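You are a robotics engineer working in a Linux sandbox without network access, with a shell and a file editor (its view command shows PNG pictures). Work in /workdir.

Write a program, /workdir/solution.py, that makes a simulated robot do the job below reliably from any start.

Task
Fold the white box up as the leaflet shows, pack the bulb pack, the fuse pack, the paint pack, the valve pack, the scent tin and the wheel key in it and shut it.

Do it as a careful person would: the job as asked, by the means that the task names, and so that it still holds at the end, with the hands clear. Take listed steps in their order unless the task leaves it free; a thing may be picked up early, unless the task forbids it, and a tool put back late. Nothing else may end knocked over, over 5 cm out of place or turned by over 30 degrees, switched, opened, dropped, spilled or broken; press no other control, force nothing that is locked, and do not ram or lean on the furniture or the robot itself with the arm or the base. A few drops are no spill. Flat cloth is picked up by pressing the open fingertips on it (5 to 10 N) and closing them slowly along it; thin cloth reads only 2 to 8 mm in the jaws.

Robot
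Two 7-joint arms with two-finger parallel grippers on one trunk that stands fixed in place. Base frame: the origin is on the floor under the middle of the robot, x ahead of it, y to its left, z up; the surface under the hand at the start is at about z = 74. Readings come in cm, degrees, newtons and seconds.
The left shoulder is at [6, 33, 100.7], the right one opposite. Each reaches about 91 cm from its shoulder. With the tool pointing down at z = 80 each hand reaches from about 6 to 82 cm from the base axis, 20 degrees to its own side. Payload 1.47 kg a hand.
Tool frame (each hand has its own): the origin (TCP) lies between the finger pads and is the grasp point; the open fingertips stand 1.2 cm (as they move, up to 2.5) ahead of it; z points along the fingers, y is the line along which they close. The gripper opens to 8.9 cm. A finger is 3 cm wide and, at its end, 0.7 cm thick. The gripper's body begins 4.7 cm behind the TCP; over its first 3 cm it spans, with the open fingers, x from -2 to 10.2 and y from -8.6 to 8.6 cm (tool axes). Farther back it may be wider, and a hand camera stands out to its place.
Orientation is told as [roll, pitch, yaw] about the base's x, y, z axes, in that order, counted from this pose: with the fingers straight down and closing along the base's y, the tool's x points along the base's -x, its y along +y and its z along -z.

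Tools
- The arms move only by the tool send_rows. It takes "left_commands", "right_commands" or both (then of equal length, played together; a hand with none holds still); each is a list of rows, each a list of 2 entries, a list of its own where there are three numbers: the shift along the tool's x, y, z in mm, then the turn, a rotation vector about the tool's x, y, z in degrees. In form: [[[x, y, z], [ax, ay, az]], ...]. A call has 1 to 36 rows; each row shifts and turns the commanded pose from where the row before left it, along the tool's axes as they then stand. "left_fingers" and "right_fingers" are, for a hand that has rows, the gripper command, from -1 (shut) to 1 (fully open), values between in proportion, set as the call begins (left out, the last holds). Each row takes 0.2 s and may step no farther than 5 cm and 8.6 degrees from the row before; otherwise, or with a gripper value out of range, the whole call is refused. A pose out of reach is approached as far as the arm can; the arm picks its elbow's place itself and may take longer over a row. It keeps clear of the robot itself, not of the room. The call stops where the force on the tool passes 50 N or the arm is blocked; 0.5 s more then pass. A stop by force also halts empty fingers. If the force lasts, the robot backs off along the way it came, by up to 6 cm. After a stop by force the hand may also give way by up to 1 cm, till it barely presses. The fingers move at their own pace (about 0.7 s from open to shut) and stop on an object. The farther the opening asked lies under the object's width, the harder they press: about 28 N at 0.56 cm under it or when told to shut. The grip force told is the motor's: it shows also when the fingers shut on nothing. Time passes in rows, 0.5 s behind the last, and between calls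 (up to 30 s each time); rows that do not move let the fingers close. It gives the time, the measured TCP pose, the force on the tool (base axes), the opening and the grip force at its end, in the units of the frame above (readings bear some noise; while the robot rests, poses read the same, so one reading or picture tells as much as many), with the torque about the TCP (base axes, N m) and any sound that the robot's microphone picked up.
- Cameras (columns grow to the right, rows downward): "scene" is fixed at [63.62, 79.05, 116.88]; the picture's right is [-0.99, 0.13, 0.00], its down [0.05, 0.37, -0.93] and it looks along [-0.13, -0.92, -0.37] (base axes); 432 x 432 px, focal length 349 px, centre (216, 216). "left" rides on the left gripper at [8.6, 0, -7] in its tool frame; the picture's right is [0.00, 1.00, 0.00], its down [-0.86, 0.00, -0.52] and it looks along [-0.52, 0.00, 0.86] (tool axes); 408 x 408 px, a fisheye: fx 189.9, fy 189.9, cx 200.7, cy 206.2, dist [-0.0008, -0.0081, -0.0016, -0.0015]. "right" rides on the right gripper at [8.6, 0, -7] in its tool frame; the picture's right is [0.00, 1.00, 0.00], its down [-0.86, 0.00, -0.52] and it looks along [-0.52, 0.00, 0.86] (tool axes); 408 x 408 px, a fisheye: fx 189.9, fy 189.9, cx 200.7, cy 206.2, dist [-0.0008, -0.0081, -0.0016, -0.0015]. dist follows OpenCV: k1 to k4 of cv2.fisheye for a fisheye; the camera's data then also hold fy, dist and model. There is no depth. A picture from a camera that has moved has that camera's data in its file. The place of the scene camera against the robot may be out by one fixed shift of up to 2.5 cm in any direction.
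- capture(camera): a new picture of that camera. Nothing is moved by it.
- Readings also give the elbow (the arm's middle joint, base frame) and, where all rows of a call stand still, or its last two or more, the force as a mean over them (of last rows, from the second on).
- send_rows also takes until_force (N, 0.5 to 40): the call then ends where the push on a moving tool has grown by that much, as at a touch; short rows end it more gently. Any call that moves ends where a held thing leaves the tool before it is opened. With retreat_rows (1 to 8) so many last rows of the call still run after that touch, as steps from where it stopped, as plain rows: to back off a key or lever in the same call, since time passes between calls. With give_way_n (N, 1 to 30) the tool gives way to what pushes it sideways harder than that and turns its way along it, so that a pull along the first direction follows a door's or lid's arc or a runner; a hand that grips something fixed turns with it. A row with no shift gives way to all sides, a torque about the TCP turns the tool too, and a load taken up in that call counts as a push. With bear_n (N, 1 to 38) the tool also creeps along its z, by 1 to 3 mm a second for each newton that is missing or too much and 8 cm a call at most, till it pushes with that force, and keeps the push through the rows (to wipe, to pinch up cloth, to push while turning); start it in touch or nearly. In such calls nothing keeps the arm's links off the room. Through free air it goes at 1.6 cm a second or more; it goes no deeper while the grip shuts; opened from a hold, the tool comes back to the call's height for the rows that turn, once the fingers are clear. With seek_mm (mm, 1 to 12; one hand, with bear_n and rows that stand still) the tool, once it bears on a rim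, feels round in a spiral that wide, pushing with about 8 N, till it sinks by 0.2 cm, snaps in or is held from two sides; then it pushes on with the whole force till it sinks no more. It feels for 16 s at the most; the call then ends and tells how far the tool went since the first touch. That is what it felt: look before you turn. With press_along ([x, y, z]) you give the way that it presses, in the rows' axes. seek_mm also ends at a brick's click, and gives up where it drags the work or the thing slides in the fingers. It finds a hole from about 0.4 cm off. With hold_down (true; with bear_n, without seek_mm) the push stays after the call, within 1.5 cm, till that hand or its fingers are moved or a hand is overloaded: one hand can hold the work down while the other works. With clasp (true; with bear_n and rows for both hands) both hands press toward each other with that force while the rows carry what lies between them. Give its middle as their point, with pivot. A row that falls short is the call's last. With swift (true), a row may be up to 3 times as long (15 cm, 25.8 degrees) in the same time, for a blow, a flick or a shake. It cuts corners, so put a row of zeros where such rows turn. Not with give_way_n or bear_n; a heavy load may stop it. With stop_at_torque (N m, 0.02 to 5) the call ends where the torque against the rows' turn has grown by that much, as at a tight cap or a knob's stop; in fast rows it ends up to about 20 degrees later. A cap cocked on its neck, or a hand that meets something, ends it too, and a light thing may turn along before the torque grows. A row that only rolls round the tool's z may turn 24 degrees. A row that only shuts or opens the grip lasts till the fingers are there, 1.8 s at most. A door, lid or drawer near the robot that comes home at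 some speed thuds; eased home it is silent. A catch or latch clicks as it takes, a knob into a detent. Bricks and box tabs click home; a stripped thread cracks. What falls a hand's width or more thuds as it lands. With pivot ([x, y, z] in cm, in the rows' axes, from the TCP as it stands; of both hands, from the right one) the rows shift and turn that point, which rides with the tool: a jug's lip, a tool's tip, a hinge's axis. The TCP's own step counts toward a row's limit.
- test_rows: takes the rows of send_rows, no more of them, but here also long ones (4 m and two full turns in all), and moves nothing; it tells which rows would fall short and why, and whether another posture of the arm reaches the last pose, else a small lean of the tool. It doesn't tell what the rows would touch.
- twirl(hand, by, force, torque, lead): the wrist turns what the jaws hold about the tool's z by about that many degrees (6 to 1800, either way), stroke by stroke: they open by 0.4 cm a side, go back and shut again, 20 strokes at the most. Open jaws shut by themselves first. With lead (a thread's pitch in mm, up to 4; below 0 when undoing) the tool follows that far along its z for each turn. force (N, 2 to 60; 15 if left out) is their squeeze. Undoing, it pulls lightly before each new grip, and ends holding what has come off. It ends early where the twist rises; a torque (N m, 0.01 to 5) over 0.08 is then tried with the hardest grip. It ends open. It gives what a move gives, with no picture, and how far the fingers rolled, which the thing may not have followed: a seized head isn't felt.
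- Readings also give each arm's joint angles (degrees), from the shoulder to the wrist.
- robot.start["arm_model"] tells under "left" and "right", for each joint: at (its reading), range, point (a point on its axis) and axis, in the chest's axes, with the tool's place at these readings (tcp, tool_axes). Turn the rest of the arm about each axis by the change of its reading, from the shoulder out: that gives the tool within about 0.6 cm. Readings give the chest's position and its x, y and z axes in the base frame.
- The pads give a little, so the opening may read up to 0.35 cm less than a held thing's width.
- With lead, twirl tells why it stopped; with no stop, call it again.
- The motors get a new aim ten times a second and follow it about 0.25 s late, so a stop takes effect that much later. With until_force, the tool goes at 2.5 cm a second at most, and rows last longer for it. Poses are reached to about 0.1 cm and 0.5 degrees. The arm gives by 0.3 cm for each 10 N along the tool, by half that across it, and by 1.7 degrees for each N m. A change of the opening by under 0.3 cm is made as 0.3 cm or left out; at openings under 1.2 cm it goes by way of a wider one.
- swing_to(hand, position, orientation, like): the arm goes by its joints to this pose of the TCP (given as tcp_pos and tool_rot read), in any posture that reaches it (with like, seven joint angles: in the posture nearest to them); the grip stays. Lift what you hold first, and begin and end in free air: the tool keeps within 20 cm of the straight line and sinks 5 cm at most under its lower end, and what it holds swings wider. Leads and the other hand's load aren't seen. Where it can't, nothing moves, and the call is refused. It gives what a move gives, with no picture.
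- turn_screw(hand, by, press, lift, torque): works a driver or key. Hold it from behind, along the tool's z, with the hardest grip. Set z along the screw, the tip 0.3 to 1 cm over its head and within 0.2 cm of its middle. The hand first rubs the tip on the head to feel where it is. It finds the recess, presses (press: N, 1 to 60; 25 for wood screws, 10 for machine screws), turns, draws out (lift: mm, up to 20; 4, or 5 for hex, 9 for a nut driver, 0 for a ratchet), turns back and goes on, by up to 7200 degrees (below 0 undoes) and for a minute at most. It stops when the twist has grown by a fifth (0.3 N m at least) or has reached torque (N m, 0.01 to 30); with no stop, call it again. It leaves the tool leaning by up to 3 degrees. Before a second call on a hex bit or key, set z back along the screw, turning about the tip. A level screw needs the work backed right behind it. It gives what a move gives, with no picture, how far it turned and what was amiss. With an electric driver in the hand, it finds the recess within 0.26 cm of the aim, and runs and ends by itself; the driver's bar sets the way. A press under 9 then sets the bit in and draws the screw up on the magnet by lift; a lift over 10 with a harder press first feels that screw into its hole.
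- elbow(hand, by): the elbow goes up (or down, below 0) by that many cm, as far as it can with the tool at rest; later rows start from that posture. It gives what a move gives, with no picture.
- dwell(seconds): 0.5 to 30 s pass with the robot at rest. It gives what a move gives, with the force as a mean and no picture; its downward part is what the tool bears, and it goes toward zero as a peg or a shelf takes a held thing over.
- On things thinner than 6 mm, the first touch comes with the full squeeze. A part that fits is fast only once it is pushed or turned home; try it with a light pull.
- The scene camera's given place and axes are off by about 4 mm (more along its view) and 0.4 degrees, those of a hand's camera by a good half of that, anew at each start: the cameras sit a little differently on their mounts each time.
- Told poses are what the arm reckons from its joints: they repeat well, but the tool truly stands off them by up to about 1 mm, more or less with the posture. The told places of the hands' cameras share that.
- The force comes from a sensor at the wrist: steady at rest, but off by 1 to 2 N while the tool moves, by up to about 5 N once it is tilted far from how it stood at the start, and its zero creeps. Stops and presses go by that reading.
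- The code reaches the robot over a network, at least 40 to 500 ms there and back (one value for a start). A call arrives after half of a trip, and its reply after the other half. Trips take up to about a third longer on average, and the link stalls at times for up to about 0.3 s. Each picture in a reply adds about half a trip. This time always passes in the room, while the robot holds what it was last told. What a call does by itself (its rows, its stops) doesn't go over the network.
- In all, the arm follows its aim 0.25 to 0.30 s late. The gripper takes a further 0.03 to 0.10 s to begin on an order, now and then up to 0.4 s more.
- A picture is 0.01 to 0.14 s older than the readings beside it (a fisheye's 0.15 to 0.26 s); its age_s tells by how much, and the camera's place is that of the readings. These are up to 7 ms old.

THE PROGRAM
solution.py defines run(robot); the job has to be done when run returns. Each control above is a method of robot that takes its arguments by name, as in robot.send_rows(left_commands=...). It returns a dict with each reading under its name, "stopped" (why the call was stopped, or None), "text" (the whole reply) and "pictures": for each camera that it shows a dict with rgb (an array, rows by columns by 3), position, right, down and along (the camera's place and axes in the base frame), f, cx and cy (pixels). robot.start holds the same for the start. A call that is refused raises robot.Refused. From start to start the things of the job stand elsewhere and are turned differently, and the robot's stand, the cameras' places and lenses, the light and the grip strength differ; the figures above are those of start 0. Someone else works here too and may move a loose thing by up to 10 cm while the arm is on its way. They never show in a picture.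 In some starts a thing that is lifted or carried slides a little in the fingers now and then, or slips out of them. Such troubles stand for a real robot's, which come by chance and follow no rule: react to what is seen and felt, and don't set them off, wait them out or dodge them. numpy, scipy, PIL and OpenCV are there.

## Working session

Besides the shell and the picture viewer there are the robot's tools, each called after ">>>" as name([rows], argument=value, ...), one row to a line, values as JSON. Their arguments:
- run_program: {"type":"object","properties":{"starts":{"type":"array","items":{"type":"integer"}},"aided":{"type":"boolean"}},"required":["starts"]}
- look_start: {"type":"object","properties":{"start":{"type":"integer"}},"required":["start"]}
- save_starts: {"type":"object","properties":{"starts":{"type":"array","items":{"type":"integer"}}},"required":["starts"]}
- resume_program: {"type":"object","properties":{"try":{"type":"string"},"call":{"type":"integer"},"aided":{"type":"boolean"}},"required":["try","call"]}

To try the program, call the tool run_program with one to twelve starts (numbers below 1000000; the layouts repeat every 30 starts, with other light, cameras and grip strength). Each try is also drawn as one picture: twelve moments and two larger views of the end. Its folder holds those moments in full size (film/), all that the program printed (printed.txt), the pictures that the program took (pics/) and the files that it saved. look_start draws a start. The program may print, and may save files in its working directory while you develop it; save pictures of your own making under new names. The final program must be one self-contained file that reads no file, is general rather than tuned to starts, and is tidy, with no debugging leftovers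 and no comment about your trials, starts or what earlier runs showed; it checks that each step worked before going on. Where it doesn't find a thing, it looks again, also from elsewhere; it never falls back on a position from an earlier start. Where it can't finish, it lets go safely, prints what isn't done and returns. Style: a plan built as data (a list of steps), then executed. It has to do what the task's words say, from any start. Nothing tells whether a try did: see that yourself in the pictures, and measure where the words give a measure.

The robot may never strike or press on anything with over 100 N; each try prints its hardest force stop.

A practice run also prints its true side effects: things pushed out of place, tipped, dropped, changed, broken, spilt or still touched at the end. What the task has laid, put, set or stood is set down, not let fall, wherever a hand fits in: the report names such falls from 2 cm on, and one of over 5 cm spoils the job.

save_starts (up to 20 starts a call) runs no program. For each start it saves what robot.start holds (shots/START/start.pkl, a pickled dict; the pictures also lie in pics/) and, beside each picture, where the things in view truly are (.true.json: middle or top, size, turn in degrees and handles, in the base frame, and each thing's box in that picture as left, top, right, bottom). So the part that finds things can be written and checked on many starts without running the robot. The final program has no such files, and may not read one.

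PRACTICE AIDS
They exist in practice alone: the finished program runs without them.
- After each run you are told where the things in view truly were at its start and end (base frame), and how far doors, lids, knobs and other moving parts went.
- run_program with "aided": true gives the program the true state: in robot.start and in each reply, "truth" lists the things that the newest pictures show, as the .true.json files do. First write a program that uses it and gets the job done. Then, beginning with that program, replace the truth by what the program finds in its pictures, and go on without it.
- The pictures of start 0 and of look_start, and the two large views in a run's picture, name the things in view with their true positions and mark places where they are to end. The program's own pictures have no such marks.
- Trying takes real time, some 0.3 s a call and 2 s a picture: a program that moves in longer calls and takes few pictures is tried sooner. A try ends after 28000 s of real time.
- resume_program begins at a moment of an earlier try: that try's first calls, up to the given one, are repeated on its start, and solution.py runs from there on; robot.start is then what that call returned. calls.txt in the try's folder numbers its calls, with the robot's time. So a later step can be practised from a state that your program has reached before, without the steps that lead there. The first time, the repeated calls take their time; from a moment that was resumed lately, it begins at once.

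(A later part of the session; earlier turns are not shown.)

```bash
cd /workdir && sed -n 420,860p solution.py
```

```text
Kind = namedtuple('Kind', 'size round on_card on_wood share', defaults=[0.17])     # share: of it that shows its colour
KINDS = {
    'bulb pack': Kind((6.2, 3.8, 3.4), False, tinted(-70, -25, 0.32),
                      lambda s: (s.red > 0.22) & (s.blue < -0.55 * s.red - 0.1)),
    'fuse pack': Kind((5.2, 4.0, 2.0), False, tinted(-175, -120, 0.08), lambda s: (s.red < -0.42) & (s.blue < 0.25)),
    'paint pack': Kind((8.4, 2.7, 2.7), False, tinted(-18, 25, 0.22),
                       lambda s: (s.red > 0.33) & (s.blue > -0.3 * s.red)),
    'valve pack': Kind((7.0, 3.6, 2.2), False, tinted(95, 145, 0.18), lambda s: (s.blue > 0.56) & (s.red < -0.3)),
    'scent tin': Kind((5.2, 5.2, 2.7), True, tinted(-105, -73, 0.3), lambda s: (np.abs(s.red + 0.1) < 0.25)
                      & (s.bright > -0.2) & (s.red + 0.55 * s.blue < -0.16) & (s.blue < 0.1)),
    'wheel key': Kind((2.8, 2.8, 3.6), True, black_on_card, black_metal, 0.6),
}
# Each thing's place in the box (a, v), and how its length is turned from v. The jaws close along a.
PLACES = {'bulb pack': (5.5, -2.5, 0), 'fuse pack': (-1.2, 4.4, 90), 'paint pack': (-6.65, -1.5, 0),
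          'valve pack': (-1.0, -2.2, 0), 'scent tin': (5.4, 3.9, 0), 'wheel key': (-6.65, 5.0, 0)}
Thing = namedtuple('Thing', 'name foot yaw size merit')        # size: along yaw, across it, upright
CIRCLE = np.array([heading(angle)[:2] for angle in range(0, 360, 20)])


def solid(thing):
    """Points whose hull is the thing."""
    if KINDS[thing.name].round:
        rings = ((0.5, 0), (0.5, 0.6), (0.4, 1)) if thing.name == 'wheel key' else ((0.5, 0), (0.5, 1))
        points = [(*(radius * way), z) for radius, z in rings for way in CIRCLE]
    else:
        points = [(x, y, z) for x in (-0.5, 0.5) for y in (-0.5, 0.5) for z in (0, 1)]
    return thing.foot + (np.array(points) * thing.size) @ spin(Z * thing.yaw).T


def in_place(box, name):
    a, v, angle = PLACES[name]
    return Thing(name, box.world((a, v, CARD)), box.lid + angle, KINDS[name].size, 1)


def lies_well(box, thing):
    """Whether a thing lies near its place, and leaves the flap and the wings room to go down inside the walls."""
    a, v, _ = box.local(solid(thing)).T
    return norm(thing.foot - in_place(box, thing.name).foot) < 2.5 and np.abs(a).max() < 9.3 and v.min() > -6.5


def stances(name):
    """The sizes with which a thing can lie on the table, the usual one first."""
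    a, b, c = KINDS[name].size
    return [(a, b, c)] if KINDS[name].round else list(dict.fromkeys([(a, b, c), (a, c, b), (b, c, a)]))


def depth_in(shot, thing, pixels):
    """How far each pixel lies inside the thing's silhouette."""
    hull = cv2.convexHull(np.float32(shot.project(solid(thing))))[:, 0]
    inward = unit((np.roll(hull, -1, 0) - hull)[:, ::-1] * (-1, 1))
    return (pixels @ inward.T - np.sum(hull * inward, 1)).min(1)


def wide_parts(mask, radius):
    """The parts of a mask that a disc of this radius reaches while it stays inside."""
    cores = cv2.distanceTransform(np.uint8(mask), cv2.DIST_L2, 5) > radius
    return cv2.distanceTransform(np.uint8(~cores), cv2.DIST_L2, 5) < 1.3 * radius


def fit_thing(shot, name, own, known, seed, boxed):
    """The pose near a pixel in which the thing's silhouette covers its own colour and no bare wood."""
    length, _, height = KINDS[name].size
    floor = TABLE + boxed * CARD
    place = shot.on_plane(seed, floor + height / 2)
    scale = shot.focal[0] / norm(place - shot.eye)
    near = known & (np.hypot(*(np.indices(own.shape) - seed[::-1, None, None])) < (length + 1.5) * scale)
    card = wide_parts(~shot.wood & (shot.bright > 0.1), 3.2 * scale)[near]     # too wide to be a pack's label
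    pixels, own, bright = np.argwhere(near)[:, ::-1], own[near], shot.bright[near]
    wood = shot.wood[near] & ~own & (not boxed)
    if wood.any():
        wood &= bright < np.percentile(bright[wood], 80) + 0.22
    evidence = own - 0.04 if boxed else np.select([own, wood, card, bright > -0.6], [1.0, -0.8, 0.0, 0.7], 0.2)
    clear = 1.0 * ~own if boxed else np.select([own, wood, bright > 0.25], [0.0, 1.0, 0.7], 0.0)

    def thing_at(p, size):
        return Thing(name, vec(p[0], p[1], floor), 20 * p[2], size, 0)

    def cost(p, size):
        return -evidence @ np.clip(depth_in(shot, thing_at(p, size), pixels) / 3 + 0.7, 0, 1)

    starts = [vec(place[0] + dx, place[1] + dy, yaw) for dx in (-1.5, 0, 1.5) for dy in (-1.5, 0, 1.5)
              for yaw in ((0,) if KINDS[name].round else np.arange(0, 9, 1.5))]
    fits = []
    for rank, size in enumerate(stances(name)):
        start = min(starts, key=lambda p: cost(p, size))
        best = minimize(cost, start, (size,), 'Nelder-Mead', options={
            'initial_simplex': start + 0.7 * np.eye(4, 3), 'xatol': 0.02, 'fatol': 1, 'maxfev': 120})
        fits.append((best.fun * (0.88 if rank else 1), thing_at(best.x, size)))
    thing = min(fits, key=lambda fit: fit[0])[1]
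    depth = depth_in(shot, thing, pixels)
    inside, around = depth > 0.5, (depth < -2) & (depth > -3 - 0.4 * scale)
    area = cv2.contourArea(cv2.convexHull(np.float32(shot.project(solid(thing)))))
    if inside.sum() < 0.5 * area or not around.any() or shot.usable[near][inside].mean() < 0.95:
        return None
    coloured = min(1, own[inside].mean() / KINDS[name].share)
    return thing._replace(merit=(1 - wood[inside].mean()) ** 2 * clear[around].mean() * coloured)


def find_thing(shots, name, allowed, edge, box=None):
    """The best match for the named thing on the table, or else in a box, at a place that allowed(point) accepts."""
    found = []
    for shot in shots:
        grid = np.moveaxis(np.indices(shot.usable.shape)[::-1], 0, -1)
        if box:
            known = shot.usable > 0
            inside = known & box.encloses(shot.on_plane(grid, TABLE + 3), -0.7)
            own = inside & KINDS[name].on_card(*(t - np.median(t[inside]) for t in (shot.red, shot.blue, shot.bright)))
        else:
            known = shot.on_plane(grid, TABLE)[..., 0] > edge + 0.4
            own = KINDS[name].on_wood(shot) & (shot.usable > 0) & known
        count, labels = cv2.connectedComponents(cv2.dilate(np.uint8(own), np.ones((7, 7), np.uint8)))
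        for label in range(1, count):
            pixels = np.argwhere((labels == label) & own)[:, ::-1]
            place = shot.on_plane(pixels.mean(0), TABLE + 2)
            sight = shot.eye - place
            area = len(pixels) * (norm(sight) / shot.focal[0]) ** 2
            if 1.2 < area < 70 and sight[2] > 0.62 * norm(sight) and allowed(place):
                found.append(fit_thing(shot, name, own, known, pixels.mean(0), box is not None))
    found = [thing for thing in found if thing and thing.merit > 0.55 and allowed(thing.foot)]
    return max(found, key=lambda thing: thing.merit, default=None)


def distance_to(points, place):
    """How far a place lies outside the hull of some points, seen from above; below 0 inside."""
    return -cv2.pointPolygonTest(cv2.convexHull(np.float32(points[:, :2])), (float(place[0]), float(place[1])), True)


# ---------------------------------------------------------------- moving the arms

DOWN = np.diag([-1.0, 1.0, -1.0])
REACH = 2.48                                   # of the shut fingertips, ahead of the TCP
TIP = (0, 0, REACH)                            # spots on the shut fingertips, in tool axes
CAMERA_EDGE, BACK_EDGE = (1.48, 0, REACH), (-1.48, 0, REACH)
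REAR_FACE, FORE_FACE = (0, -0.52, REACH), (0, 0.52, REACH)
REST, PLAIN = vec(46, 22, TABLE + 31), [15, 0, 0, 120, 0, 60, 0]       # a resting hand's place and joint angles


def shoulder(hand):
    return vec(6, 33 * SIGN[hand], 100.7)


def slack(hand, pose):
    """How much farther the arm could stretch."""
    point, along = pose[0], pose[1][:, 2]
    back = shoulder(hand) - point + 24.7 * along
    return 64.9 - norm(back - 7.6 * unit(back - (back @ along) * along))


def within_reach(hand, pose):
    """The pose, leant toward the shoulder as far as it takes to reach it."""
    axis = heading(bearing(shoulder(hand) - pose[0]) + 90)
    poses = [(pose[0], spin(axis * lean) @ pose[1]) for lean in range(0, 40, 3)]
    return next((leant for leant in poses if slack(hand, leant) > 1.5), poses[-1])


def tip_ahead(gap):
    """How far the fingertips stand ahead of the TCP at this opening."""
    return np.sqrt(30.25 - (gap / 2 - 0.895) ** 2) - 2.95


def lowest_spot(rot):
    return (*(vec(1.48, 0.52) * np.clip(-20 * rot[2, :2], -1, 1)), REACH)


def raised(pose, by):
    return pose[0] + Z * by, pose[1]


def wrist_angles(hand, pose):
    """A pose's lean as a rotation vector, and its camera's bearing counted from the wrist's stop."""
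    point, rot = pose
    axis = np.cross(rot[:, 2], Z)
    lean = unit(axis) * np.degrees(np.arctan2(norm(axis), -rot[2, 2]))
    arm = bearing(point - 20 * rot[:, 2] - shoulder(hand))
    return lean, arm + wrap(bearing(spin(-lean) @ rot[:, 0]) - arm)


def leg(hand, start, end, step, angle):
    """Poses, one for each row, that lead straight from start to end."""
    (lean0, camera0), (lean1, camera1) = wrist_angles(hand, start), wrist_angles(hand, end)
    if norm(turn(start[1], end[1])) < 20:
        camera1 = camera0 + wrap(camera1 - camera0)
    rows = max(norm(end[0] - start[0]) / step, (norm(lean1 - lean0) + abs(camera1 - camera0)) / angle, 0.5)
    return [(start[0] + (end[0] - start[0]) * t,
             spin(lean0 + (lean1 - lean0) * t) @ tool(camera0 + (camera1 - camera0) * t))
            for t in np.linspace(0, 1, int(np.ceil(rows - 1e-6)) + 1)[1:]]


class Rig:
    """The two arms. A pose is the TCP's position and the tool's axes, in the base frame."""

    def __init__(self, robot):
        self.robot, self.reading = robot, robot.start
        self.aim = {hand: self.pose(hand) for hand in SIGN}
        self.trail = {hand: [] for hand in SIGN}               # the way each hand came
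        self.pushes = {}                                       # what the hands that hold something down press with
        self.mounts = {hand: np.zeros(6) for hand in SIGN}
        self.clicks = 0                                        # heard so far

    def pose(self, hand):
        rot = Rotation.from_euler('xyz', self.reading[hand + '_tool_rot'], degrees=True).as_matrix()
        return vec(*self.reading[hand + '_tcp_pos']), rot @ DOWN

    def force(self, hand):
        return vec(*self.reading[hand + '_contact_force'])

    def gap(self, hand):
        return self.reading[hand + '_finger_gap']

    def gripping(self, hand, newtons=1.5):
        return self.reading[hand + '_grip_force'] > newtons and 'left the tool' not in self.reading['text']

    def shot(self, hand):
        picture = self.robot.capture(camera=hand)['pictures'][hand]
        return Shot(hand, picture, self.gap(hand), self.mounts[hand])

    def wait(self, seconds):
        self.reading = self.robot.dwell(seconds=seconds)

    def play(self, paths, gap, touch):
        """One call. Returns whether the paths were followed to their ends."""
        order = {} if touch is None else {'until_force': touch}
        for hand, path in paths.items():
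            order[hand + '_commands'] = [[(10 * (q - p) @ rot).tolist(), turn(rot, then).tolist()]
                                         for (p, rot), (q, then) in zip([self.aim[hand]] + path, path)]
            if gap is not None:
                order[hand + '_fingers'] = float(np.clip(gap / 4.44 - 1, -1, 1))
        try:
            self.reading = self.robot.send_rows(**order)
        except self.robot.Refused as refusal:
            raise Trouble(f'a move was refused: {refusal}')
        text, stopped = self.reading['text'], self.reading['stopped']
        short = 'out of reach' in text or 'would meet' in text
        self.clicks += text.count('click')
        for hand, path in paths.items():
            self.aim[hand] = self.pose(hand) if stopped or short else path[-1]
            last = np.argmin([norm(p - self.aim[hand][0]) for p, _ in path]) if stopped or short else len(path)
            self.trail[hand] += path[:last]
            self.pushes.pop(hand, None)
        eased = [hand for hand, (newtons, zero) in self.pushes.items()
                 if stopped and (self.force(hand) - zero)[2] < newtons / 3]        # a stop takes both hands' push off
        self.aim.update({hand: self.pose(hand) for hand in SIGN if hand in eased or f'({hand} hand)' in text})
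        if short:
            raise Trouble('a pose is out of reach')
        if stopped and 'left the tool' not in text and 'as much as was asked' not in text:
            raise Trouble(f'the arm was stopped: {stopped}')
        for hand in eased:
            self.bear(hand, *self.pushes[hand])
        return not stopped

    def move(self, ways, gap=None, step=4.0, angle=8.0, still=0, touch=None):
        """Take each hand through its poses. Returns False if a touch or a thing leaving the grip ended it."""
        paths = {}
        for hand, way in ways.items():
            paths[hand] = [self.aim[hand]]
            for pose in way or [self.aim[hand]]:
                paths[hand] += leg(hand, paths[hand][-1], pose, step, angle)
        count = max(map(len, paths.values())) + still
        paths = {hand: path + path[-1:] * (count - len(path)) for hand, path in paths.items()}
        return all(self.play({hand: path[i:i + 36] for hand, path in paths.items()}, gap, touch)
                   for i in range(1, count, 36))

    def go(self, hand, *way, **options):
        return self.move({hand: way}, **options)

    def over(self, hand, goal, height):
        """The way to a pose that keeps the TCP at least this high above the table until it is over the goal."""
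        return [within_reach(hand, raised(pose, max(0, TABLE + height - pose[0][2])))
                for pose in (self.aim[hand], goal)] + [goal]

    def bear(self, hand, newtons, zero):
        """Shift the aim of a touching hand till it presses straight down with this force."""
        for _ in range(4):
            excess = self.force(hand) - zero - Z * newtons
            if norm(excess) < 0.15 * newtons + 1:
                break
            point, rot = self.aim[hand]
            out = unit((point - shoulder(hand)) * (1, 1, 0))
            shift = excess * (0.035, 0.035, 0.05) + 0.02 * (out * excess[2] + Z * (out @ excess))
            self.go(hand, (point + shift, rot), step=0.5)
        self.pushes[hand] = newtons, zero

    def lift_off(self, *hands, by=8):
        """Take the push off straight upward, so that nothing is dragged along."""
        self.move({hand: [raised(self.pose(hand), 0.1), raised(self.pose(hand), by)] for hand in hands})
        self.trail.update({hand: [] for hand in hands})

    def pressing(self, hand):
        return hand in self.pushes or self.force(hand)[2] > 8

    def back_out(self, hand, height):
        """Leave the way the hand came, as far as the first place at this height."""
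        if self.pressing(hand):
            return self.lift_off(hand)
        way = self.trail[hand][::-1]
        clear = [i for i, (point, _) in enumerate(way) if point[2] > TABLE + height - 0.5]
        self.go(hand, *way[:clear[0] + 1 if clear else None])

    def rest(self, hand):
        """Swing an arm into its plain posture, high above the table."""
        self.go(hand, raised(self.aim[hand], max(0, REST[2] - self.aim[hand][0][2])))
        with suppress(self.robot.Refused):
            self.reading = self.robot.swing_to(hand=hand, position=(REST * (1, SIGN[hand], 1)).tolist(),
                                               orientation=[0, 0, 180], like=PLAIN)
        self.aim[hand], self.trail[hand] = self.pose(hand), []

    def untwist(self, *hands):
        """An arm twists at the shoulder over many moves; left so, it runs into its stops."""
        for hand in hands:
            if abs(self.reading[hand + '_joint angles'][2]) > 15:
                self.rest(hand)


# ---------------------------------------------------------------- looking

CAMERA = (8.6, 0, -7)
ROLLED = dict.fromkeys(('front wall', 'wall top', 'inner wall', 'far side', 'near side', 'far front ear',
                        'near front ear'), 90.0)
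READ_TOGETHER = {'front wall': ('front wall', 'wall top'), 'wall top': ('front wall', 'wall top'),
                 'lid': ('back wall', 'lid')}
VIEWS = ((48, 33, 10), (66, 33, 25), (48, 18, 10), (52, 50, 15), (66, 18, 25))     # camera x, |y|, lean


class Job:
    """What is known of the scene so far."""

    def __init__(self, robot):
        self.rig = Rig(robot)
        self.edge = self.box = None
        self.bare = np.zeros(MAP.shape[:2], bool)              # where the table has been seen bare
        self.things = {}                                       # those that lie loose
        self.packed = set()                                    # those that lie in their places in the box
        self.marks = set()                                     # what was felt or heard to be done
        self.held = None                                       # the hand that carries a thing
        self.missed = []                                       # grips that failed on things in the box
        self.doubts = []                                       # where a hand stood when the box seemed moved

    def clear_height(self):
        """A height of the TCP at which the fingers pass over everything."""
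        return max(self.box.top() if self.box else 0, 8) + 6

    def boxed(self, point, margin=0.0):
        return 'locked' in self.marks and self.box.encloses(point, margin)

    def on_table(self, point):
        outline = cv2.convexHull(np.int32(np.argwhere(self.bare)[:, ::-1]))
        return (point[0] > self.edge and not self.boxed(point)
                and cv2.pointPolygonTest(outline, tuple(cells(point)), False) >= 0)

    def note_bare(self, shots):
        for shot in shots:
            bare = np.uint8(shot.from_above()[0] & (MAP[..., 0] > self.edge))
            _, labels = cv2.connectedComponents(cv2.morphologyEx(bare, cv2.MORPH_OPEN, np.ones((3, 3), np.uint8)))
            self.bare |= (labels > 0) & (np.bincount(labels.ravel())[labels] > 1500)

    def find_boxed(self, shots, name):
        return find_thing([shot for shot in shots if self.boxed(shot.eye, -1.5)], name, self.boxed, self.edge, self.box)

    def note_things(self, shots, names):
        """Look for these things on the table and in the box; the key last, since dark faces of others resemble it."""
        found = {}
        for name in names:
            known = {**self.things, **{other: in_place(self.box, other) for other in self.packed}, **found}
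            others = [solid(thing) for other, thing in known.items() if other != name and name == 'wheel key']

            def loose(point):
                return self.on_table(point) and all(distance_to(other, point) > 1.1 for other in others)

            thing = find_thing(shots, name, loose, self.edge) or self.find_boxed(shots, name)
            if thing:
                found[name] = thing
        self.things.update(found)
        return found


def camera_pose(point, rot):
    return vec(*point) - rot @ vec(*CAMERA), rot


def locate_box(job, shots, turns):
    """Search the whole table for the box as it is folded now."""
    prior = job.box or Box(0, 0, 90)
    fits = [fit_box(shots, search_box(shot, prior, turns, job.edge), reaches=(8, 4, 2)) for shot in shots]
    return max(fits, key=partial(agreement, shots))


def survey(job, attempt=0):
    """Look the table over from more and more places till the box and the loose things are found."""
    rig, shots = job.rig, box_views(job, 15 * attempt) if 'locked' in job.marks else []
    wanted = [name for name in KINDS if name not in job.packed]
    job.things = {}
    rig.untwist(*SIGN)
    for number, (x, y, lean) in enumerate(VIEWS):
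        rot = tool(0, 180, lean)
        poses = {hand: camera_pose((x, sign * (y + 4 * attempt), TABLE + 38), rot) for hand, sign in SIGN.items()}
        rig.move({hand: rig.over(hand, pose, job.clear_height()) for hand, pose in poses.items()}, gap=0, still=2)
        new = [rig.shot(hand) for hand in SIGN]
        shots += new
        job.edge = job.edge or table_edge(new)
        if job.edge is None:
            continue
        job.note_bare(new)
        if job.box is None:
            box = locate_box(job, new, np.arange(0, 360, 5))
            job.box = box if agreement(new, box) > 0.55 else None
        if number and len(job.note_things(shots, wanted)) == len(wanted) and job.box:
            return


def surveyed(job, attempt=0):
    return job.box is not None and len(job.things) + len(job.packed) == len(KINDS)


def box_views(job, camera=0, spread=0, close=None):
    """Pictures from over the front and over the lid, or from close on both sides of a line across the box."""
    rig, box = job.rig, job.box
    front = (3, -2 - spread, 24) if 'locked' in job.marks else (4, -13 - spread, 33)
    eyes = (front, (4, 27 + spread, 33)) if close is None else ((3, close - 11, 25), (3, close + 14, 25))
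    poses = {box.fore: box.at(eyes[0], tool(camera), CAMERA), box.rear: box.at(eyes[1], tool(-camera), CAMERA)}
    rig.move({hand: rig.over(hand, pose, job.clear_height()) for hand, pose in poses.items()}, gap=0, still=2)
    shots = [rig.shot(hand) for hand in poses]
    rig.untwist(*SIGN)
    return shots


def measure_box(shots, box, names):
    box = fit_box(shots, box, reaches=(10, 5, 3))
    for name in names:
        box = read_folds(shots, box, READ_TOGETHER.get(name, (name,)))
    bent = [name for name in NAMES if box.folds[name] > 8 and not (name in ROLLED and box.folds['inner wall'])]
    return fit_box(shots, box, bent, reaches=(4, 2, 2))


def look(job, folds=(), close=None):
    """Measure where the box is and read the named folds; from more places, if one seems short of its angle."""
    folds, shots = dict(folds), []
    for view in ((0, 0, close), (25, 4), (-25, 0)):
        new = box_views(job, *view)
        box = measure_box(new, job.box, folds)
        if agreement(new, box) < 0.55:
            other = measure_box(new, locate_box(job, new, np.arange(-48, 49, 4)), folds)
```

```bash
cd /workdir && sed -n 860,1300p solution.py
```

```text
            other = measure_box(new, locate_box(job, new, np.arange(-48, 49, 4)), folds)
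            box = max(box, other, key=partial(agreement, new))
        if job.box.folds['inner wall']:        # the edges of the double wall are easily taken for each other
            starts = (Box(*box.world((0, v, 0))[:2], box.lid, job.box.folds) for v in (-0.8, 0.8))
            box = max(box, *(measure_box(new, start, folds) for start in starts), key=partial(agreement, new))
        if agreement(new, box) > 0.4:
            shots = [shot for shot in shots if agreement([shot], box) > 0.4] + new
            moved = norm(box.centre - job.box.centre)
            job.box = measure_box(shots, box, folds) if len(shots) > 2 else box
            if moved < 5 and job.box.folded(folds):
                break
    if not shots:
        raise Trouble('the box is not to be made out')
    return shots


def confirm(job, hand):
    """Make sure, with the hands where they are, that nobody has moved the box since it was measured."""
    here = job.rig.pose(hand)[0]
    if any(norm(here - place) < 0.6 for place in job.doubts):              # a full look has cleared that doubt
        return
    shots = [job.rig.shot(camera) for camera in SIGN]
    box = fit_box(shots, job.box, reaches=(8, 4, 2))
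    if agreement(shots, box) < 0.4 or norm(box.centre - job.box.centre) > 1.3 or abs(box.lid - job.box.lid) > 2.5:
        job.doubts.append(here)
        raise Trouble('the box seems to have been moved')


def calibrate(job, attempt):
    """Find how the cameras sit on their mounts, from views of the flat blank with the wrists turned."""
    shots = box_views(job, 110, 8) + box_views(job)
    job.box = fit_box(shots, job.box, mounts=job.rig.mounts, reaches=(6, 3, 2, 2))
    if agreement(shots, job.box) > 0.6:
        job.marks.add('calibrated')
        edge = table_edge(shots[2:])
        job.edge = edge if edge and abs(edge - job.edge) < 1 else job.edge
    else:
        job.rig.mounts = {hand: np.zeros(6) for hand in SIGN}


# ---------------------------------------------------------------- folding
# Points and tool orientations are in box axes. "Near" panels hang over the table's edge.

SLIP, FLEX = 0.13, 0.55                        # what the fingertips lose of a slide: a share, and a length


def work_place(job):
    """Where the blank is folded: one side over the table's edge, with room for a finger before the robot's stand."""
    box = job.box
    return Box(max(job.edge + 6, 37.4), -9 * box.side, 90 * box.side, box.folds)


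def approach(job, hand, pose, **options):
    job.rig.go(hand, *job.rig.over(hand, pose, job.clear_height()), **options)


def hold(job, hand, a, v, rot, newtons, z=CARD):
    """Pin the card down with the shut fingertips."""
    rig, box, spot = job.rig, job.box, lowest_spot(rot)
    approach(job, hand, box.at((a, v, max(6.5, z + 2)), rot, spot), gap=0, still=1)
    zero = rig.force(hand)
    rig.go(hand, box.at((a, v, z - 0.7), rot, spot), step=0.28, touch=4)
    if not -0.6 < box.spot_of(rig.pose(hand), spot)[2] - z < 1.2:
        raise Trouble('the fingers did not land on the card')
    rig.bear(hand, newtons, zero)
    confirm(job, hand)


def align(job, attempt):
    """Slide the blank under two fingertips till one side hangs over the table's edge."""
    rig, box, goal = job.rig, job.box, work_place(job)
    spots = {box.fore: (0, -3.5, 0), box.rear: (0, 25, 0)}
    travel = {hand: norm(goal.world(spot) - box.world(spot)) + 0.3 for hand, spot in spots.items()}
    for hand, spot in spots.items():           # the finger that the blank turns about presses less
        hold(job, hand, *spot[:2], tool(), 5 + 11 * travel[hand] / max(travel.values()))
    shift, swivel = goal.centre - box.centre, wrap(goal.lid - box.lid)
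    shares = np.linspace(0, 1 + SLIP, 3 + int(norm(shift) + abs(swivel) / 2.5))[1:]
    ways = {hand: [] for hand in spots}
    for hand, share in product(spots, shares):
        (point, rot), turned = rig.aim[hand], spin(Z * swivel * share)
        slide = box.centre + shift * share + turned @ (point - box.centre) - point
        ways[hand].append((point + slide * (1 + FLEX / (norm(slide) + 0.15)), turned @ rot))
    job.box = box.moved(*shift[:2], swivel)
    rig.move(ways, still=2)
    rig.lift_off(*spots)


def aligned(job, attempt):
    off = job.box.world([(0, -15, 0), (0, 0, 0), (0, 31, 0)]) - work_place(job).centre
    return np.abs(off[:, 0]).max() < 0.65 + 0.1 * min(attempt, 4) and abs(off[1, 1]) < 2


def start_far_panel(job, attempt, name, clamp, lifter, v, width, reach, top):
    """Clamp a far panel and tip the rest of the blank up from its near edge, which opens the crease."""
    rig, box = job.rig, job.box
    clamp, lifter = getattr(box, clamp), getattr(box, lifter)
    rot, hinge = tool(0, 180, 30), PANELS[name].hinge[0]

    def at(a, z):
        return box.at((a, v[1], z), rot, CAMERA_EDGE)

    def carrying(angle):
        return at(hinge - (hinge + reach) * cos(angle) + 1.25, HALF + (hinge + reach) * sin(angle) - 2.17)

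    approach(job, lifter, box.at((-reach - 3, v[1], 14), tool(), TIP), gap=0)
    hold(job, clamp, hinge + width - 1.7, v[0], tool(), 18)
    way_in = [at(-reach - 3, 10), at(-reach - 2.6, 3), at(-reach + 0.6, -2.6)]
    rig.go(lifter, *way_in, carrying(-1), step=2)
    rig.go(lifter, *map(carrying, np.linspace(2, top, 12)), step=2, still=20)
    rig.go(lifter, *map(carrying, np.linspace(top - 4, -1, 11)), *way_in[::-1], step=3)
    rig.go(clamp, raised(rig.pose(clamp), 0.1), raised(rig.pose(clamp), 1.6), step=0.3)
    job.box = box.moved(folds={name: 0.4 * top})
    job.marks.add(name + ' started')


def swing(hinge, out, width, angle, inset, slope):
    """Where the fingertip is when a finger of this slope carries a panel's edge an inset from its tip."""
    def way(t):
        return out * cos(t) + Z * sin(t)

    return vec(*hinge, HALF) + width * way(angle) + HALF * way(angle - 90) - inset * way(max(angle, slope))


def overfold(job, hand, rot, spot, path, start, top, limit, seconds):
    """Carry a panel along a path of angles far past square, hold it there and let it spring back."""
    rig, box = job.rig, job.box
    zero, angle = rig.force(hand), 125
    rig.go(hand, *(box.at(path(t), rot, spot) for t in np.linspace(start, angle, 21)))
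    while angle < top + 15 and norm(rig.force(hand) - zero) < limit:
        tip = box.spot_of(rig.pose(hand), spot)
        reached = min(range(90, 180), key=lambda t: norm(path(t) - tip))
        if reached >= top - 2:
            break
        angle += min(8, top - reached + 1)
        rig.go(hand, box.at(path(angle), rot, spot))
    rig.wait(seconds)
    rig.go(hand, *(box.at(path(t), rot, spot) for t in np.linspace(angle - 10, 55, 8)),
           box.at(path(35) + Z * 9, rot, spot))


def fold_far_panel(job, attempt, name, holder, pin, v, width, top, limit, seconds):
    """Push a started far panel up by its edge and over."""
    rig, box = job.rig, job.box
    holder, hand = (box.rear, box.fore) if holder == 'rear' else (box.fore, box.rear)
    hinge, rot = PANELS[name].hinge[0], tool(0, -90 if hand == box.fore else 90, 10)

    def path(angle):
        return swing((hinge, v), X, width, angle, 1.25, 90) - X * 0.45 * np.clip((70 - angle) / 40, 0, 1)

    approach(job, hand, box.at((hinge + width + 1.2, v, 12), rot, BACK_EDGE), gap=0)
    hold(job, holder, *pin)
    job.marks.discard(name + ' started')
    rig.go(hand, *(box.at((hinge + width + a, v, 0.4), rot, BACK_EDGE) for a in (1.2, -0.55)))
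    overfold(job, hand, rot, BACK_EDGE, path, 20, top + 4 * attempt, limit, min(30, seconds + 8 * attempt))
    rig.lift_off(holder)


def fold_near_panel(job, attempt, name, pin, v, width, top, limit, seconds):
    """Lift an overhanging panel from below and push it over."""
    rig, box = job.rig, job.box
    hinge, rot = PANELS[name].hinge[0], tool(0, 180, 30)

    def path(angle):
        return swing((hinge, v), -X, width, angle, np.interp(angle, (20, 50), (1.9, 1.25)), 60)

    approach(job, box.rear, box.at((hinge - width - 2.2, v, 10), rot, CAMERA_EDGE), gap=0)
    hold(job, box.fore, *pin)
    rig.go(box.rear, *(box.at((hinge - width - a, v, z), rot, CAMERA_EDGE) for a, z in ((2.2, 3), (0, -2))))
    overfold(job, box.rear, rot, CAMERA_EDGE, path, -5, top + 4 * attempt, limit, min(30, seconds + 8 * attempt))
    rig.lift_off(box.fore)


def fold_ears(job, attempt, which, least, top, seconds):
    """Sweep the ears at the front or the back into the box."""
    rig, box = job.rig, job.box
    way = 1 if which == 'back' else -1
    hand, holder = (box.rear, box.fore)[::way]
    rot = tool(0, 90 * way, 12)
    hold(job, holder, 0, -2 * way, tool(0, -90 * way, 20), 25)
    for end, sign in ENDS.items():
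        if box.folds[f'{end} {which} ear'] >= least:
            continue

        def behind(angle, rise=0):
            along, back = vec(-sign * sin(angle), way * cos(angle), 0), vec(sign * cos(angle), way * sin(angle), 0)
            point = vec(sign * 10.45, way * EAR, 2 + rise) + 3.6 * along + back * (np.abs(back) @ (1.48, 0.7, 0) + HALF)
            return box.at(point - X * sign * np.interp(angle, (0, 40, 90, 130), (0, 0.6, 0.6, 0)), rot, TIP)

        approach(job, hand, behind(-40, 7), gap=0)
        rig.go(hand, behind(-40), *map(behind, np.linspace(-30, top, 18)))
        rig.wait(seconds * 3 ** min(attempt, 1))
        rig.go(hand, *map(behind, np.linspace(top - 15, 0.4 * top, 6)), behind(0.4 * top, 8))
    rig.lift_off(holder)


def lift_by_corner(job, pin, rot, spot, hinge, width, inset, top, middle, seconds):
    """Lift a front panel by its overhanging corner, slide along it toward the middle and push it over."""
    rig, box, hand = job.rig, job.box, job.box.fore
    slope = np.degrees(np.arcsin(-rot[2, 2]))

    def carrying(angle, a):
        point = swing((a, hinge), -Y, width, angle, np.interp(angle, (20, 55), (inset + 0.4, inset)), slope)
        return box.at(point, rot, spot)

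    approach(job, hand, box.at((-9.4, -22, 12), rot, TIP), gap=0)
    hold(job, box.rear, *pin)
    rig.go(hand, box.at((-9.4, -21.2, 8), rot, spot), box.at((-9.4, -19.8, -1.8), rot, spot))
    rig.go(hand, *(carrying(t, np.interp(t, (42, 77), (-9.4, middle))) for t in np.linspace(-6, top, 24)), step=1.5)
    rig.wait(seconds)
    rig.go(hand, *(carrying(t, middle) for t in np.linspace(top - 10, 45, 6)),
           box.at((middle, hinge - width - 3, 8), rot, spot))
    rig.lift_off(box.rear)


def crease_wall_top(job, attempt):
    lift_by_corner(job, (1, -10.8, tool(0, 90, 45), 30), tool(0, -90, 35), REAR_FACE,
                   hinge=-13.1, width=5.05, inset=1.2, top=112 + 10 * attempt, middle=-6, seconds=8)


def raise_front_wall(job, attempt):
    """The finger's edge does this, since the raised inner wall would catch on the links behind its face."""
    lift_by_corner(job, (-1, 2, tool(-20, 90, 35), 30), tool(90, -90, 40), CAMERA_EDGE,
                   hinge=FRONT, width=4.95, inset=1.4, top=88, middle=-1, seconds=5 + 8 * attempt)


# The open jaws roll the front wall over: the inner fingertip's v and z, and the outer one's z.
ROLL = ((-4.9, 7.4, 3.8), (-4.35, 6.15, 3.7), (-4.3, 5.1, 3.5), (-4.4, 4.15, 3.2), (-4.7, 3.35, 3.0),
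        (-5.05, 2.5, 2.5), (-5.3, 1.55, 1.55), (-5.8, 1.1, 1.1))


def roll_front_wall(job, attempt):
    """Roll the inner wall down over the ears between the jaws."""
    rig, box, hand = job.rig, job.box, job.box.fore

    def jaws(inner, outer):
        span = vec(*inner) - vec(*outer)
        gap = norm(span)
        return box.at((3, *outer), tool(0, -90, bearing(span)), (0, gap / 2, tip_ahead(gap))), gap

    pose, gap = jaws((-12.6, 7.4), (-16, 3.8))
    approach(job, hand, pose, gap=gap)
    hold(job, box.rear, -1, 2, tool(-20, 90, 35), 30)
    zero = rig.force(hand)
    for v, z, outer in ROLL:
        pose, gap = jaws((v, z), (-8.45, outer))
        if not rig.go(hand, pose, gap=gap, step=1, angle=4, still=1):
            rig.go(hand, pose, step=1, angle=4, still=1)
        if (rig.force(hand) - zero)[2] > 22:
            raise Trouble('the front wall jams')
    rig.lift_off(box.rear, by=3)
    pinch_front_wall(job)


def pinch_front_wall(job):
    """Shut the jaws on the double wall, rocking it outward so that its tabs don't stick on the base."""
    rig, box, hand = job.rig, job.box, job.box.fore
    rig.go(hand, raised(rig.pose(hand), 0.1), gap=0, still=8)
    upright = rig.aim[hand]
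    for lean in (6, 9, 12, 12, 15, 15, 18, 18):
        if rig.gap(hand) < 0.97:
            break
        spot = (0, rig.gap(hand) / 2, REACH)
        rig.go(hand, box.at(box.spot_of(upright, spot), tool(0, -90, lean), spot), angle=3, still=3)
        rig.go(hand, upright, angle=3, still=2)
    rig.go(hand, gap=5, still=4)
    rig.lift_off(hand, box.rear, by=7)
    job.marks.add('pinched')


def lock_front_wall(job, attempt):
    """Press the double wall down. It is locked when both its tabs are heard to click into the base."""
    rig, box, hand = job.rig, job.box, job.box.fore

    def on_top(z):
        return box.at((1, -7.9 + 0.15 * (5.3 - z), z), tool(), TIP)

    approach(job, hand, on_top(6.5), gap=0, still=2)
    zero = rig.force(hand)
    for z in np.arange(5.3, 2.8, -0.3):
        rig.go(hand, on_top(z), step=0.3, still=1)
        if (rig.force(hand) - zero)[2] > 30:
            break
    rig.lift_off(hand)
    job.marks.discard('pinched')
    if rig.clicks >= 2:
        job.marks.add('locked')


def fold_flap(job, attempt):
    """Crease the flap only part way: its spring against the front wall is what keeps the lid shut."""
    rig, box, hand, rot = job.rig, job.box, job.box.rear, tool(0, 90, 35)
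    top, rim = 112 + 12 * attempt, FLAP + TUCK
    corner = min(-8.4, job.edge - box.world((0, rim, 0))[0] - 2.2 - 0.2 * attempt)     # clear of the table's edge

    def at(a, v, z):
        return box.at((a, v, z), rot, FORE_FACE)

    def carrying(angle, a):
        return at(*swing((a, FLAP), Y, TUCK, angle, np.interp(angle, (20, 55), (1.6, 1.1)), 55))

    approach(job, hand, at(corner, rim + 3, 10), gap=0)
    hold(job, box.fore, 0.5, 21, tool(0, -80, 25), 28)
    rig.go(hand, at(corner, rim + 2, 1.5), still=1)
    if not rig.go(hand, at(corner, rim + 1.6, -1.8), step=0.3, touch=5):
        raise Trouble("the fingers met the table's edge")
    rig.go(hand, *(carrying(t, corner) for t in np.linspace(-6, 66, 12)), step=1.5, still=8)
    rig.go(hand, carrying(45, corner), carrying(20, corner), at(corner, rim + 1.5, 1), at(0.5, rim + 1.5, 1),
           at(0.5, rim + 1, 0.4))
    rig.go(hand, *(carrying(t, 0.5) for t in np.linspace(24, top, 20)), step=1.5)
    rig.wait(2)
    rig.go(hand, *(carrying(t, 0.5) for t in np.linspace(top - 12, 45, 6)), at(0, FLAP + 6, 8))
    rig.lift_off(box.fore)


def start_back_wall(job, attempt):
    """Lift the lid by its overhanging edge, so that a finger can get under it afterwards."""
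    rig, box, hand, rot = job.rig, job.box, job.box.rear, tool(0, 180, 38)
    top, radius = 54 + 5 * attempt, 7.0

    def at(a, v, z):
        return box.at((a, v, z), rot, CAMERA_EDGE)

    def carrying(angle):
        edge = swing((-9.85, BACK), Y, radius, angle, 0, 0)
        return at(*(edge + Y * 0.6 * sin(angle) + 2.2 * rot[:, 2]))

    approach(job, hand, at(-15, 22, 12), gap=0)
    hold(job, box.fore, -1, 3, tool(0, -90, 25), 28)
    rig.go(hand, at(-13, BACK + radius, 4), at(-11.5, BACK + radius, -2.4), carrying(-4))
    rig.go(hand, *map(carrying, np.linspace(0, top, 18)), step=1)
    rig.wait(5)
    rig.go(hand, *map(carrying, np.linspace(top - 8, 15, 5)), at(-14, BACK + radius, 2), at(-17, 20, 18))
    rig.lift_off(box.fore)


def under_lid(box, angle, rot, spot, inset):
    """The pose in which a finger carries the flat back wall and lid at this angle."""
    return box.at(swing((0, BACK), Y, FLAP - BACK, angle, inset, np.degrees(np.arcsin(-rot[2, 2]))), rot, spot)


def raise_back_wall(job, attempt):
    rig, box, hand, rot = job.rig, job.box, job.box.rear, tool(0, 90, 58)
    start = np.clip(box.folds['back wall'] - 8, 10, 30)
    under_finger = KINDS['fuse pack'].size[2] if 'fuse pack' in job.packed else 0

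    def carrying(angle):
        return under_lid(box, angle, rot, FORE_FACE, 2.5)

    approach(job, hand, box.at((0, 34, 8), rot, FORE_FACE), gap=0)
    hold(job, box.fore, -1, 3.5, tool(0, -90, 25), 28, z=CARD + under_finger)
    rig.go(hand, carrying(start))
    rig.go(hand, *map(carrying, np.linspace(start, 96, 24)), step=1.5)
    rig.wait(10)
    rig.go(hand, *map(carrying, np.linspace(88, 32, 7)), box.at((0, 32, 14), rot, FORE_FACE))
    rig.lift_off(box.fore)


def pull_onto_table(job, attempt):
    """Take the box by its front wall and slide it wholly onto the table."""
    rig, box, hand = job.rig, job.box, job.box.fore
    goal = work_place(job).moved(dx=5.5)
    approach(job, hand, box.at((0, -EAR, 9), tool(), TIP), gap=3)
    if not rig.go(hand, box.at((0, -EAR, 3), tool(), TIP), touch=5):
        raise Trouble('the fingers did not pass the front wall')
    rig.go(hand, gap=0.5, still=5)
    job.box = goal
    rig.go(hand, goal.at((0, -EAR, 3), tool(), TIP), step=1, angle=3)
    rig.go(hand, gap=3, still=3)
    rig.lift_off(hand)


def on_the_table(job, attempt):
    goal = work_place(job).moved(dx=5.5)
    return norm(job.box.centre - goal.centre) < 1.5 and abs(wrap(job.box.lid - goal.lid)) < 5


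def on_lid(rise, distance, above=HALF):
    """A point on the lid's outer face while the back wall stands and the lid is open by this angle."""
    return vec(0, BACK - distance * cos(rise) + above * sin(rise), 4.96 + distance * sin(rise) + above * cos(rise))


def shut_lid(job, attempt):
    """One finger brings the lid down while the other backs the back wall; the other hand tucks the flap in."""
    rig, box = job.rig, job.box
    rear, fore, gap = box.rear, box.fore, 6.8
    inner, outer = (0, gap / 2, tip_ahead(gap)), (0, gap / 2 + 0.52, tip_ahead(gap))

    def raising(angle):
        return under_lid(box, angle, tool(0, 90, 50), outer, np.interp(angle, (60, 90), (2.5, 5)))

    def tipping(rise):
        distance, lean = (np.interp(rise, (45, 90), span) for span in ((7.5, 10.3), (40, 50)))
        return box.at(on_lid(rise, distance), tool(0, 90, lean), outer if rise > lean else inner)

    def closing(rise, back=8.36):
        point = on_lid(rise, 6)
        return box.at(point, tool(0, 90, np.degrees(np.arccos(min(1, (back - point[1]) / gap)))), inner)

    def tucking(angle):
        point = on_lid(20, FLAP - LID, 0) + vec(0, -TUCK * cos(angle - 20) - HALF, -TUCK * sin(angle - 20) - 1)
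        return box.at(point, tool(-90), BACK_EDGE)

    start, flap = box.folds['back wall'] - 9, min(box.folds['flap'], 60)
    approach(job, rear, box.at((0, 32, 16), tool(0, 90, 50), outer), gap=gap)
    rig.go(rear, raising(start))
    hold(job, fore, 0, -7.85, tool(0, -90, 48), 15, z=5.1)
    rig.go(rear, *map(raising, np.linspace(start + 6, 90, 10)), step=2)
    rig.go(rear, *map(tipping, np.linspace(85, 40, 12)), step=1.2)
    rig.go(rear, *map(closing, np.linspace(35, 20, 5)), step=1, angle=4, still=2)
    point, rot = rig.pose(fore)
    out = -box.axes[:, 1]
    rig.go(fore, (point + Z * 0.1, rot), (point + Z * 0.5, rot), step=0.2)
    rig.go(fore, (point + Z * 0.8 + out * 3, rot), (point + Z * 3 + out * 8, rot),
           box.at((0, -14, 9), tool(-90), BACK_EDGE), tucking(flap - 12))
    rig.go(fore, *map(tucking, np.linspace(flap, 102, 6)), step=0.4, still=2)
    rig.go(rear, *map(closing, (17, 14, 12, 9)), step=0.3, angle=2, still=2)
    for rise in (7, 5, 3):                     # till the flap's tip is well down behind the front wall
        if box.spot_of(rig.pose(rear), inner)[2] > on_lid(10, 6)[2]:
            rig.go(rear, closing(rise), step=0.3, angle=2, still=2)
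    point, rot = rig.pose(fore)
    rig.go(fore, (point + out * 4, rot), (point + Z * 6 + out * 8, rot))
    zero = rig.force(rear)
    for rise in (3, 0, -3, -5, -7):
        rig.go(rear, closing(rise, 8.5), step=0.4, angle=2, still=1)
        if (rig.force(rear) - zero)[2] > 12:
            break
    rig.wait(5)
    rig.lift_off(rear)


# ---------------------------------------------------------------- carrying the things

LOW, CARRY, OVER_WALL = 1.3, 4.3, 6.8          # heights of a carried thing's underside
LANE, BEFORE, BEHIND = 17, -15, 33             # a thing is carried round the box at this a and these v
HEADROOM = 4.3                                 # under the shut lid
# Fingers, links and body of a hand: where each begins along z, its span along x, its width beyond the gap.
HAND_PARTS = ((REACH, -1.5, 1.5, 1.4), (-3, -2, 2, 3), (-4.7, -4, 10.2, 4.2))
Grip = namedtuple('Grip', 'hand camera lean spot width opening cost')      # spot: the thing's foot, in tool axes


def holding(grip, foot, camera=None):
```

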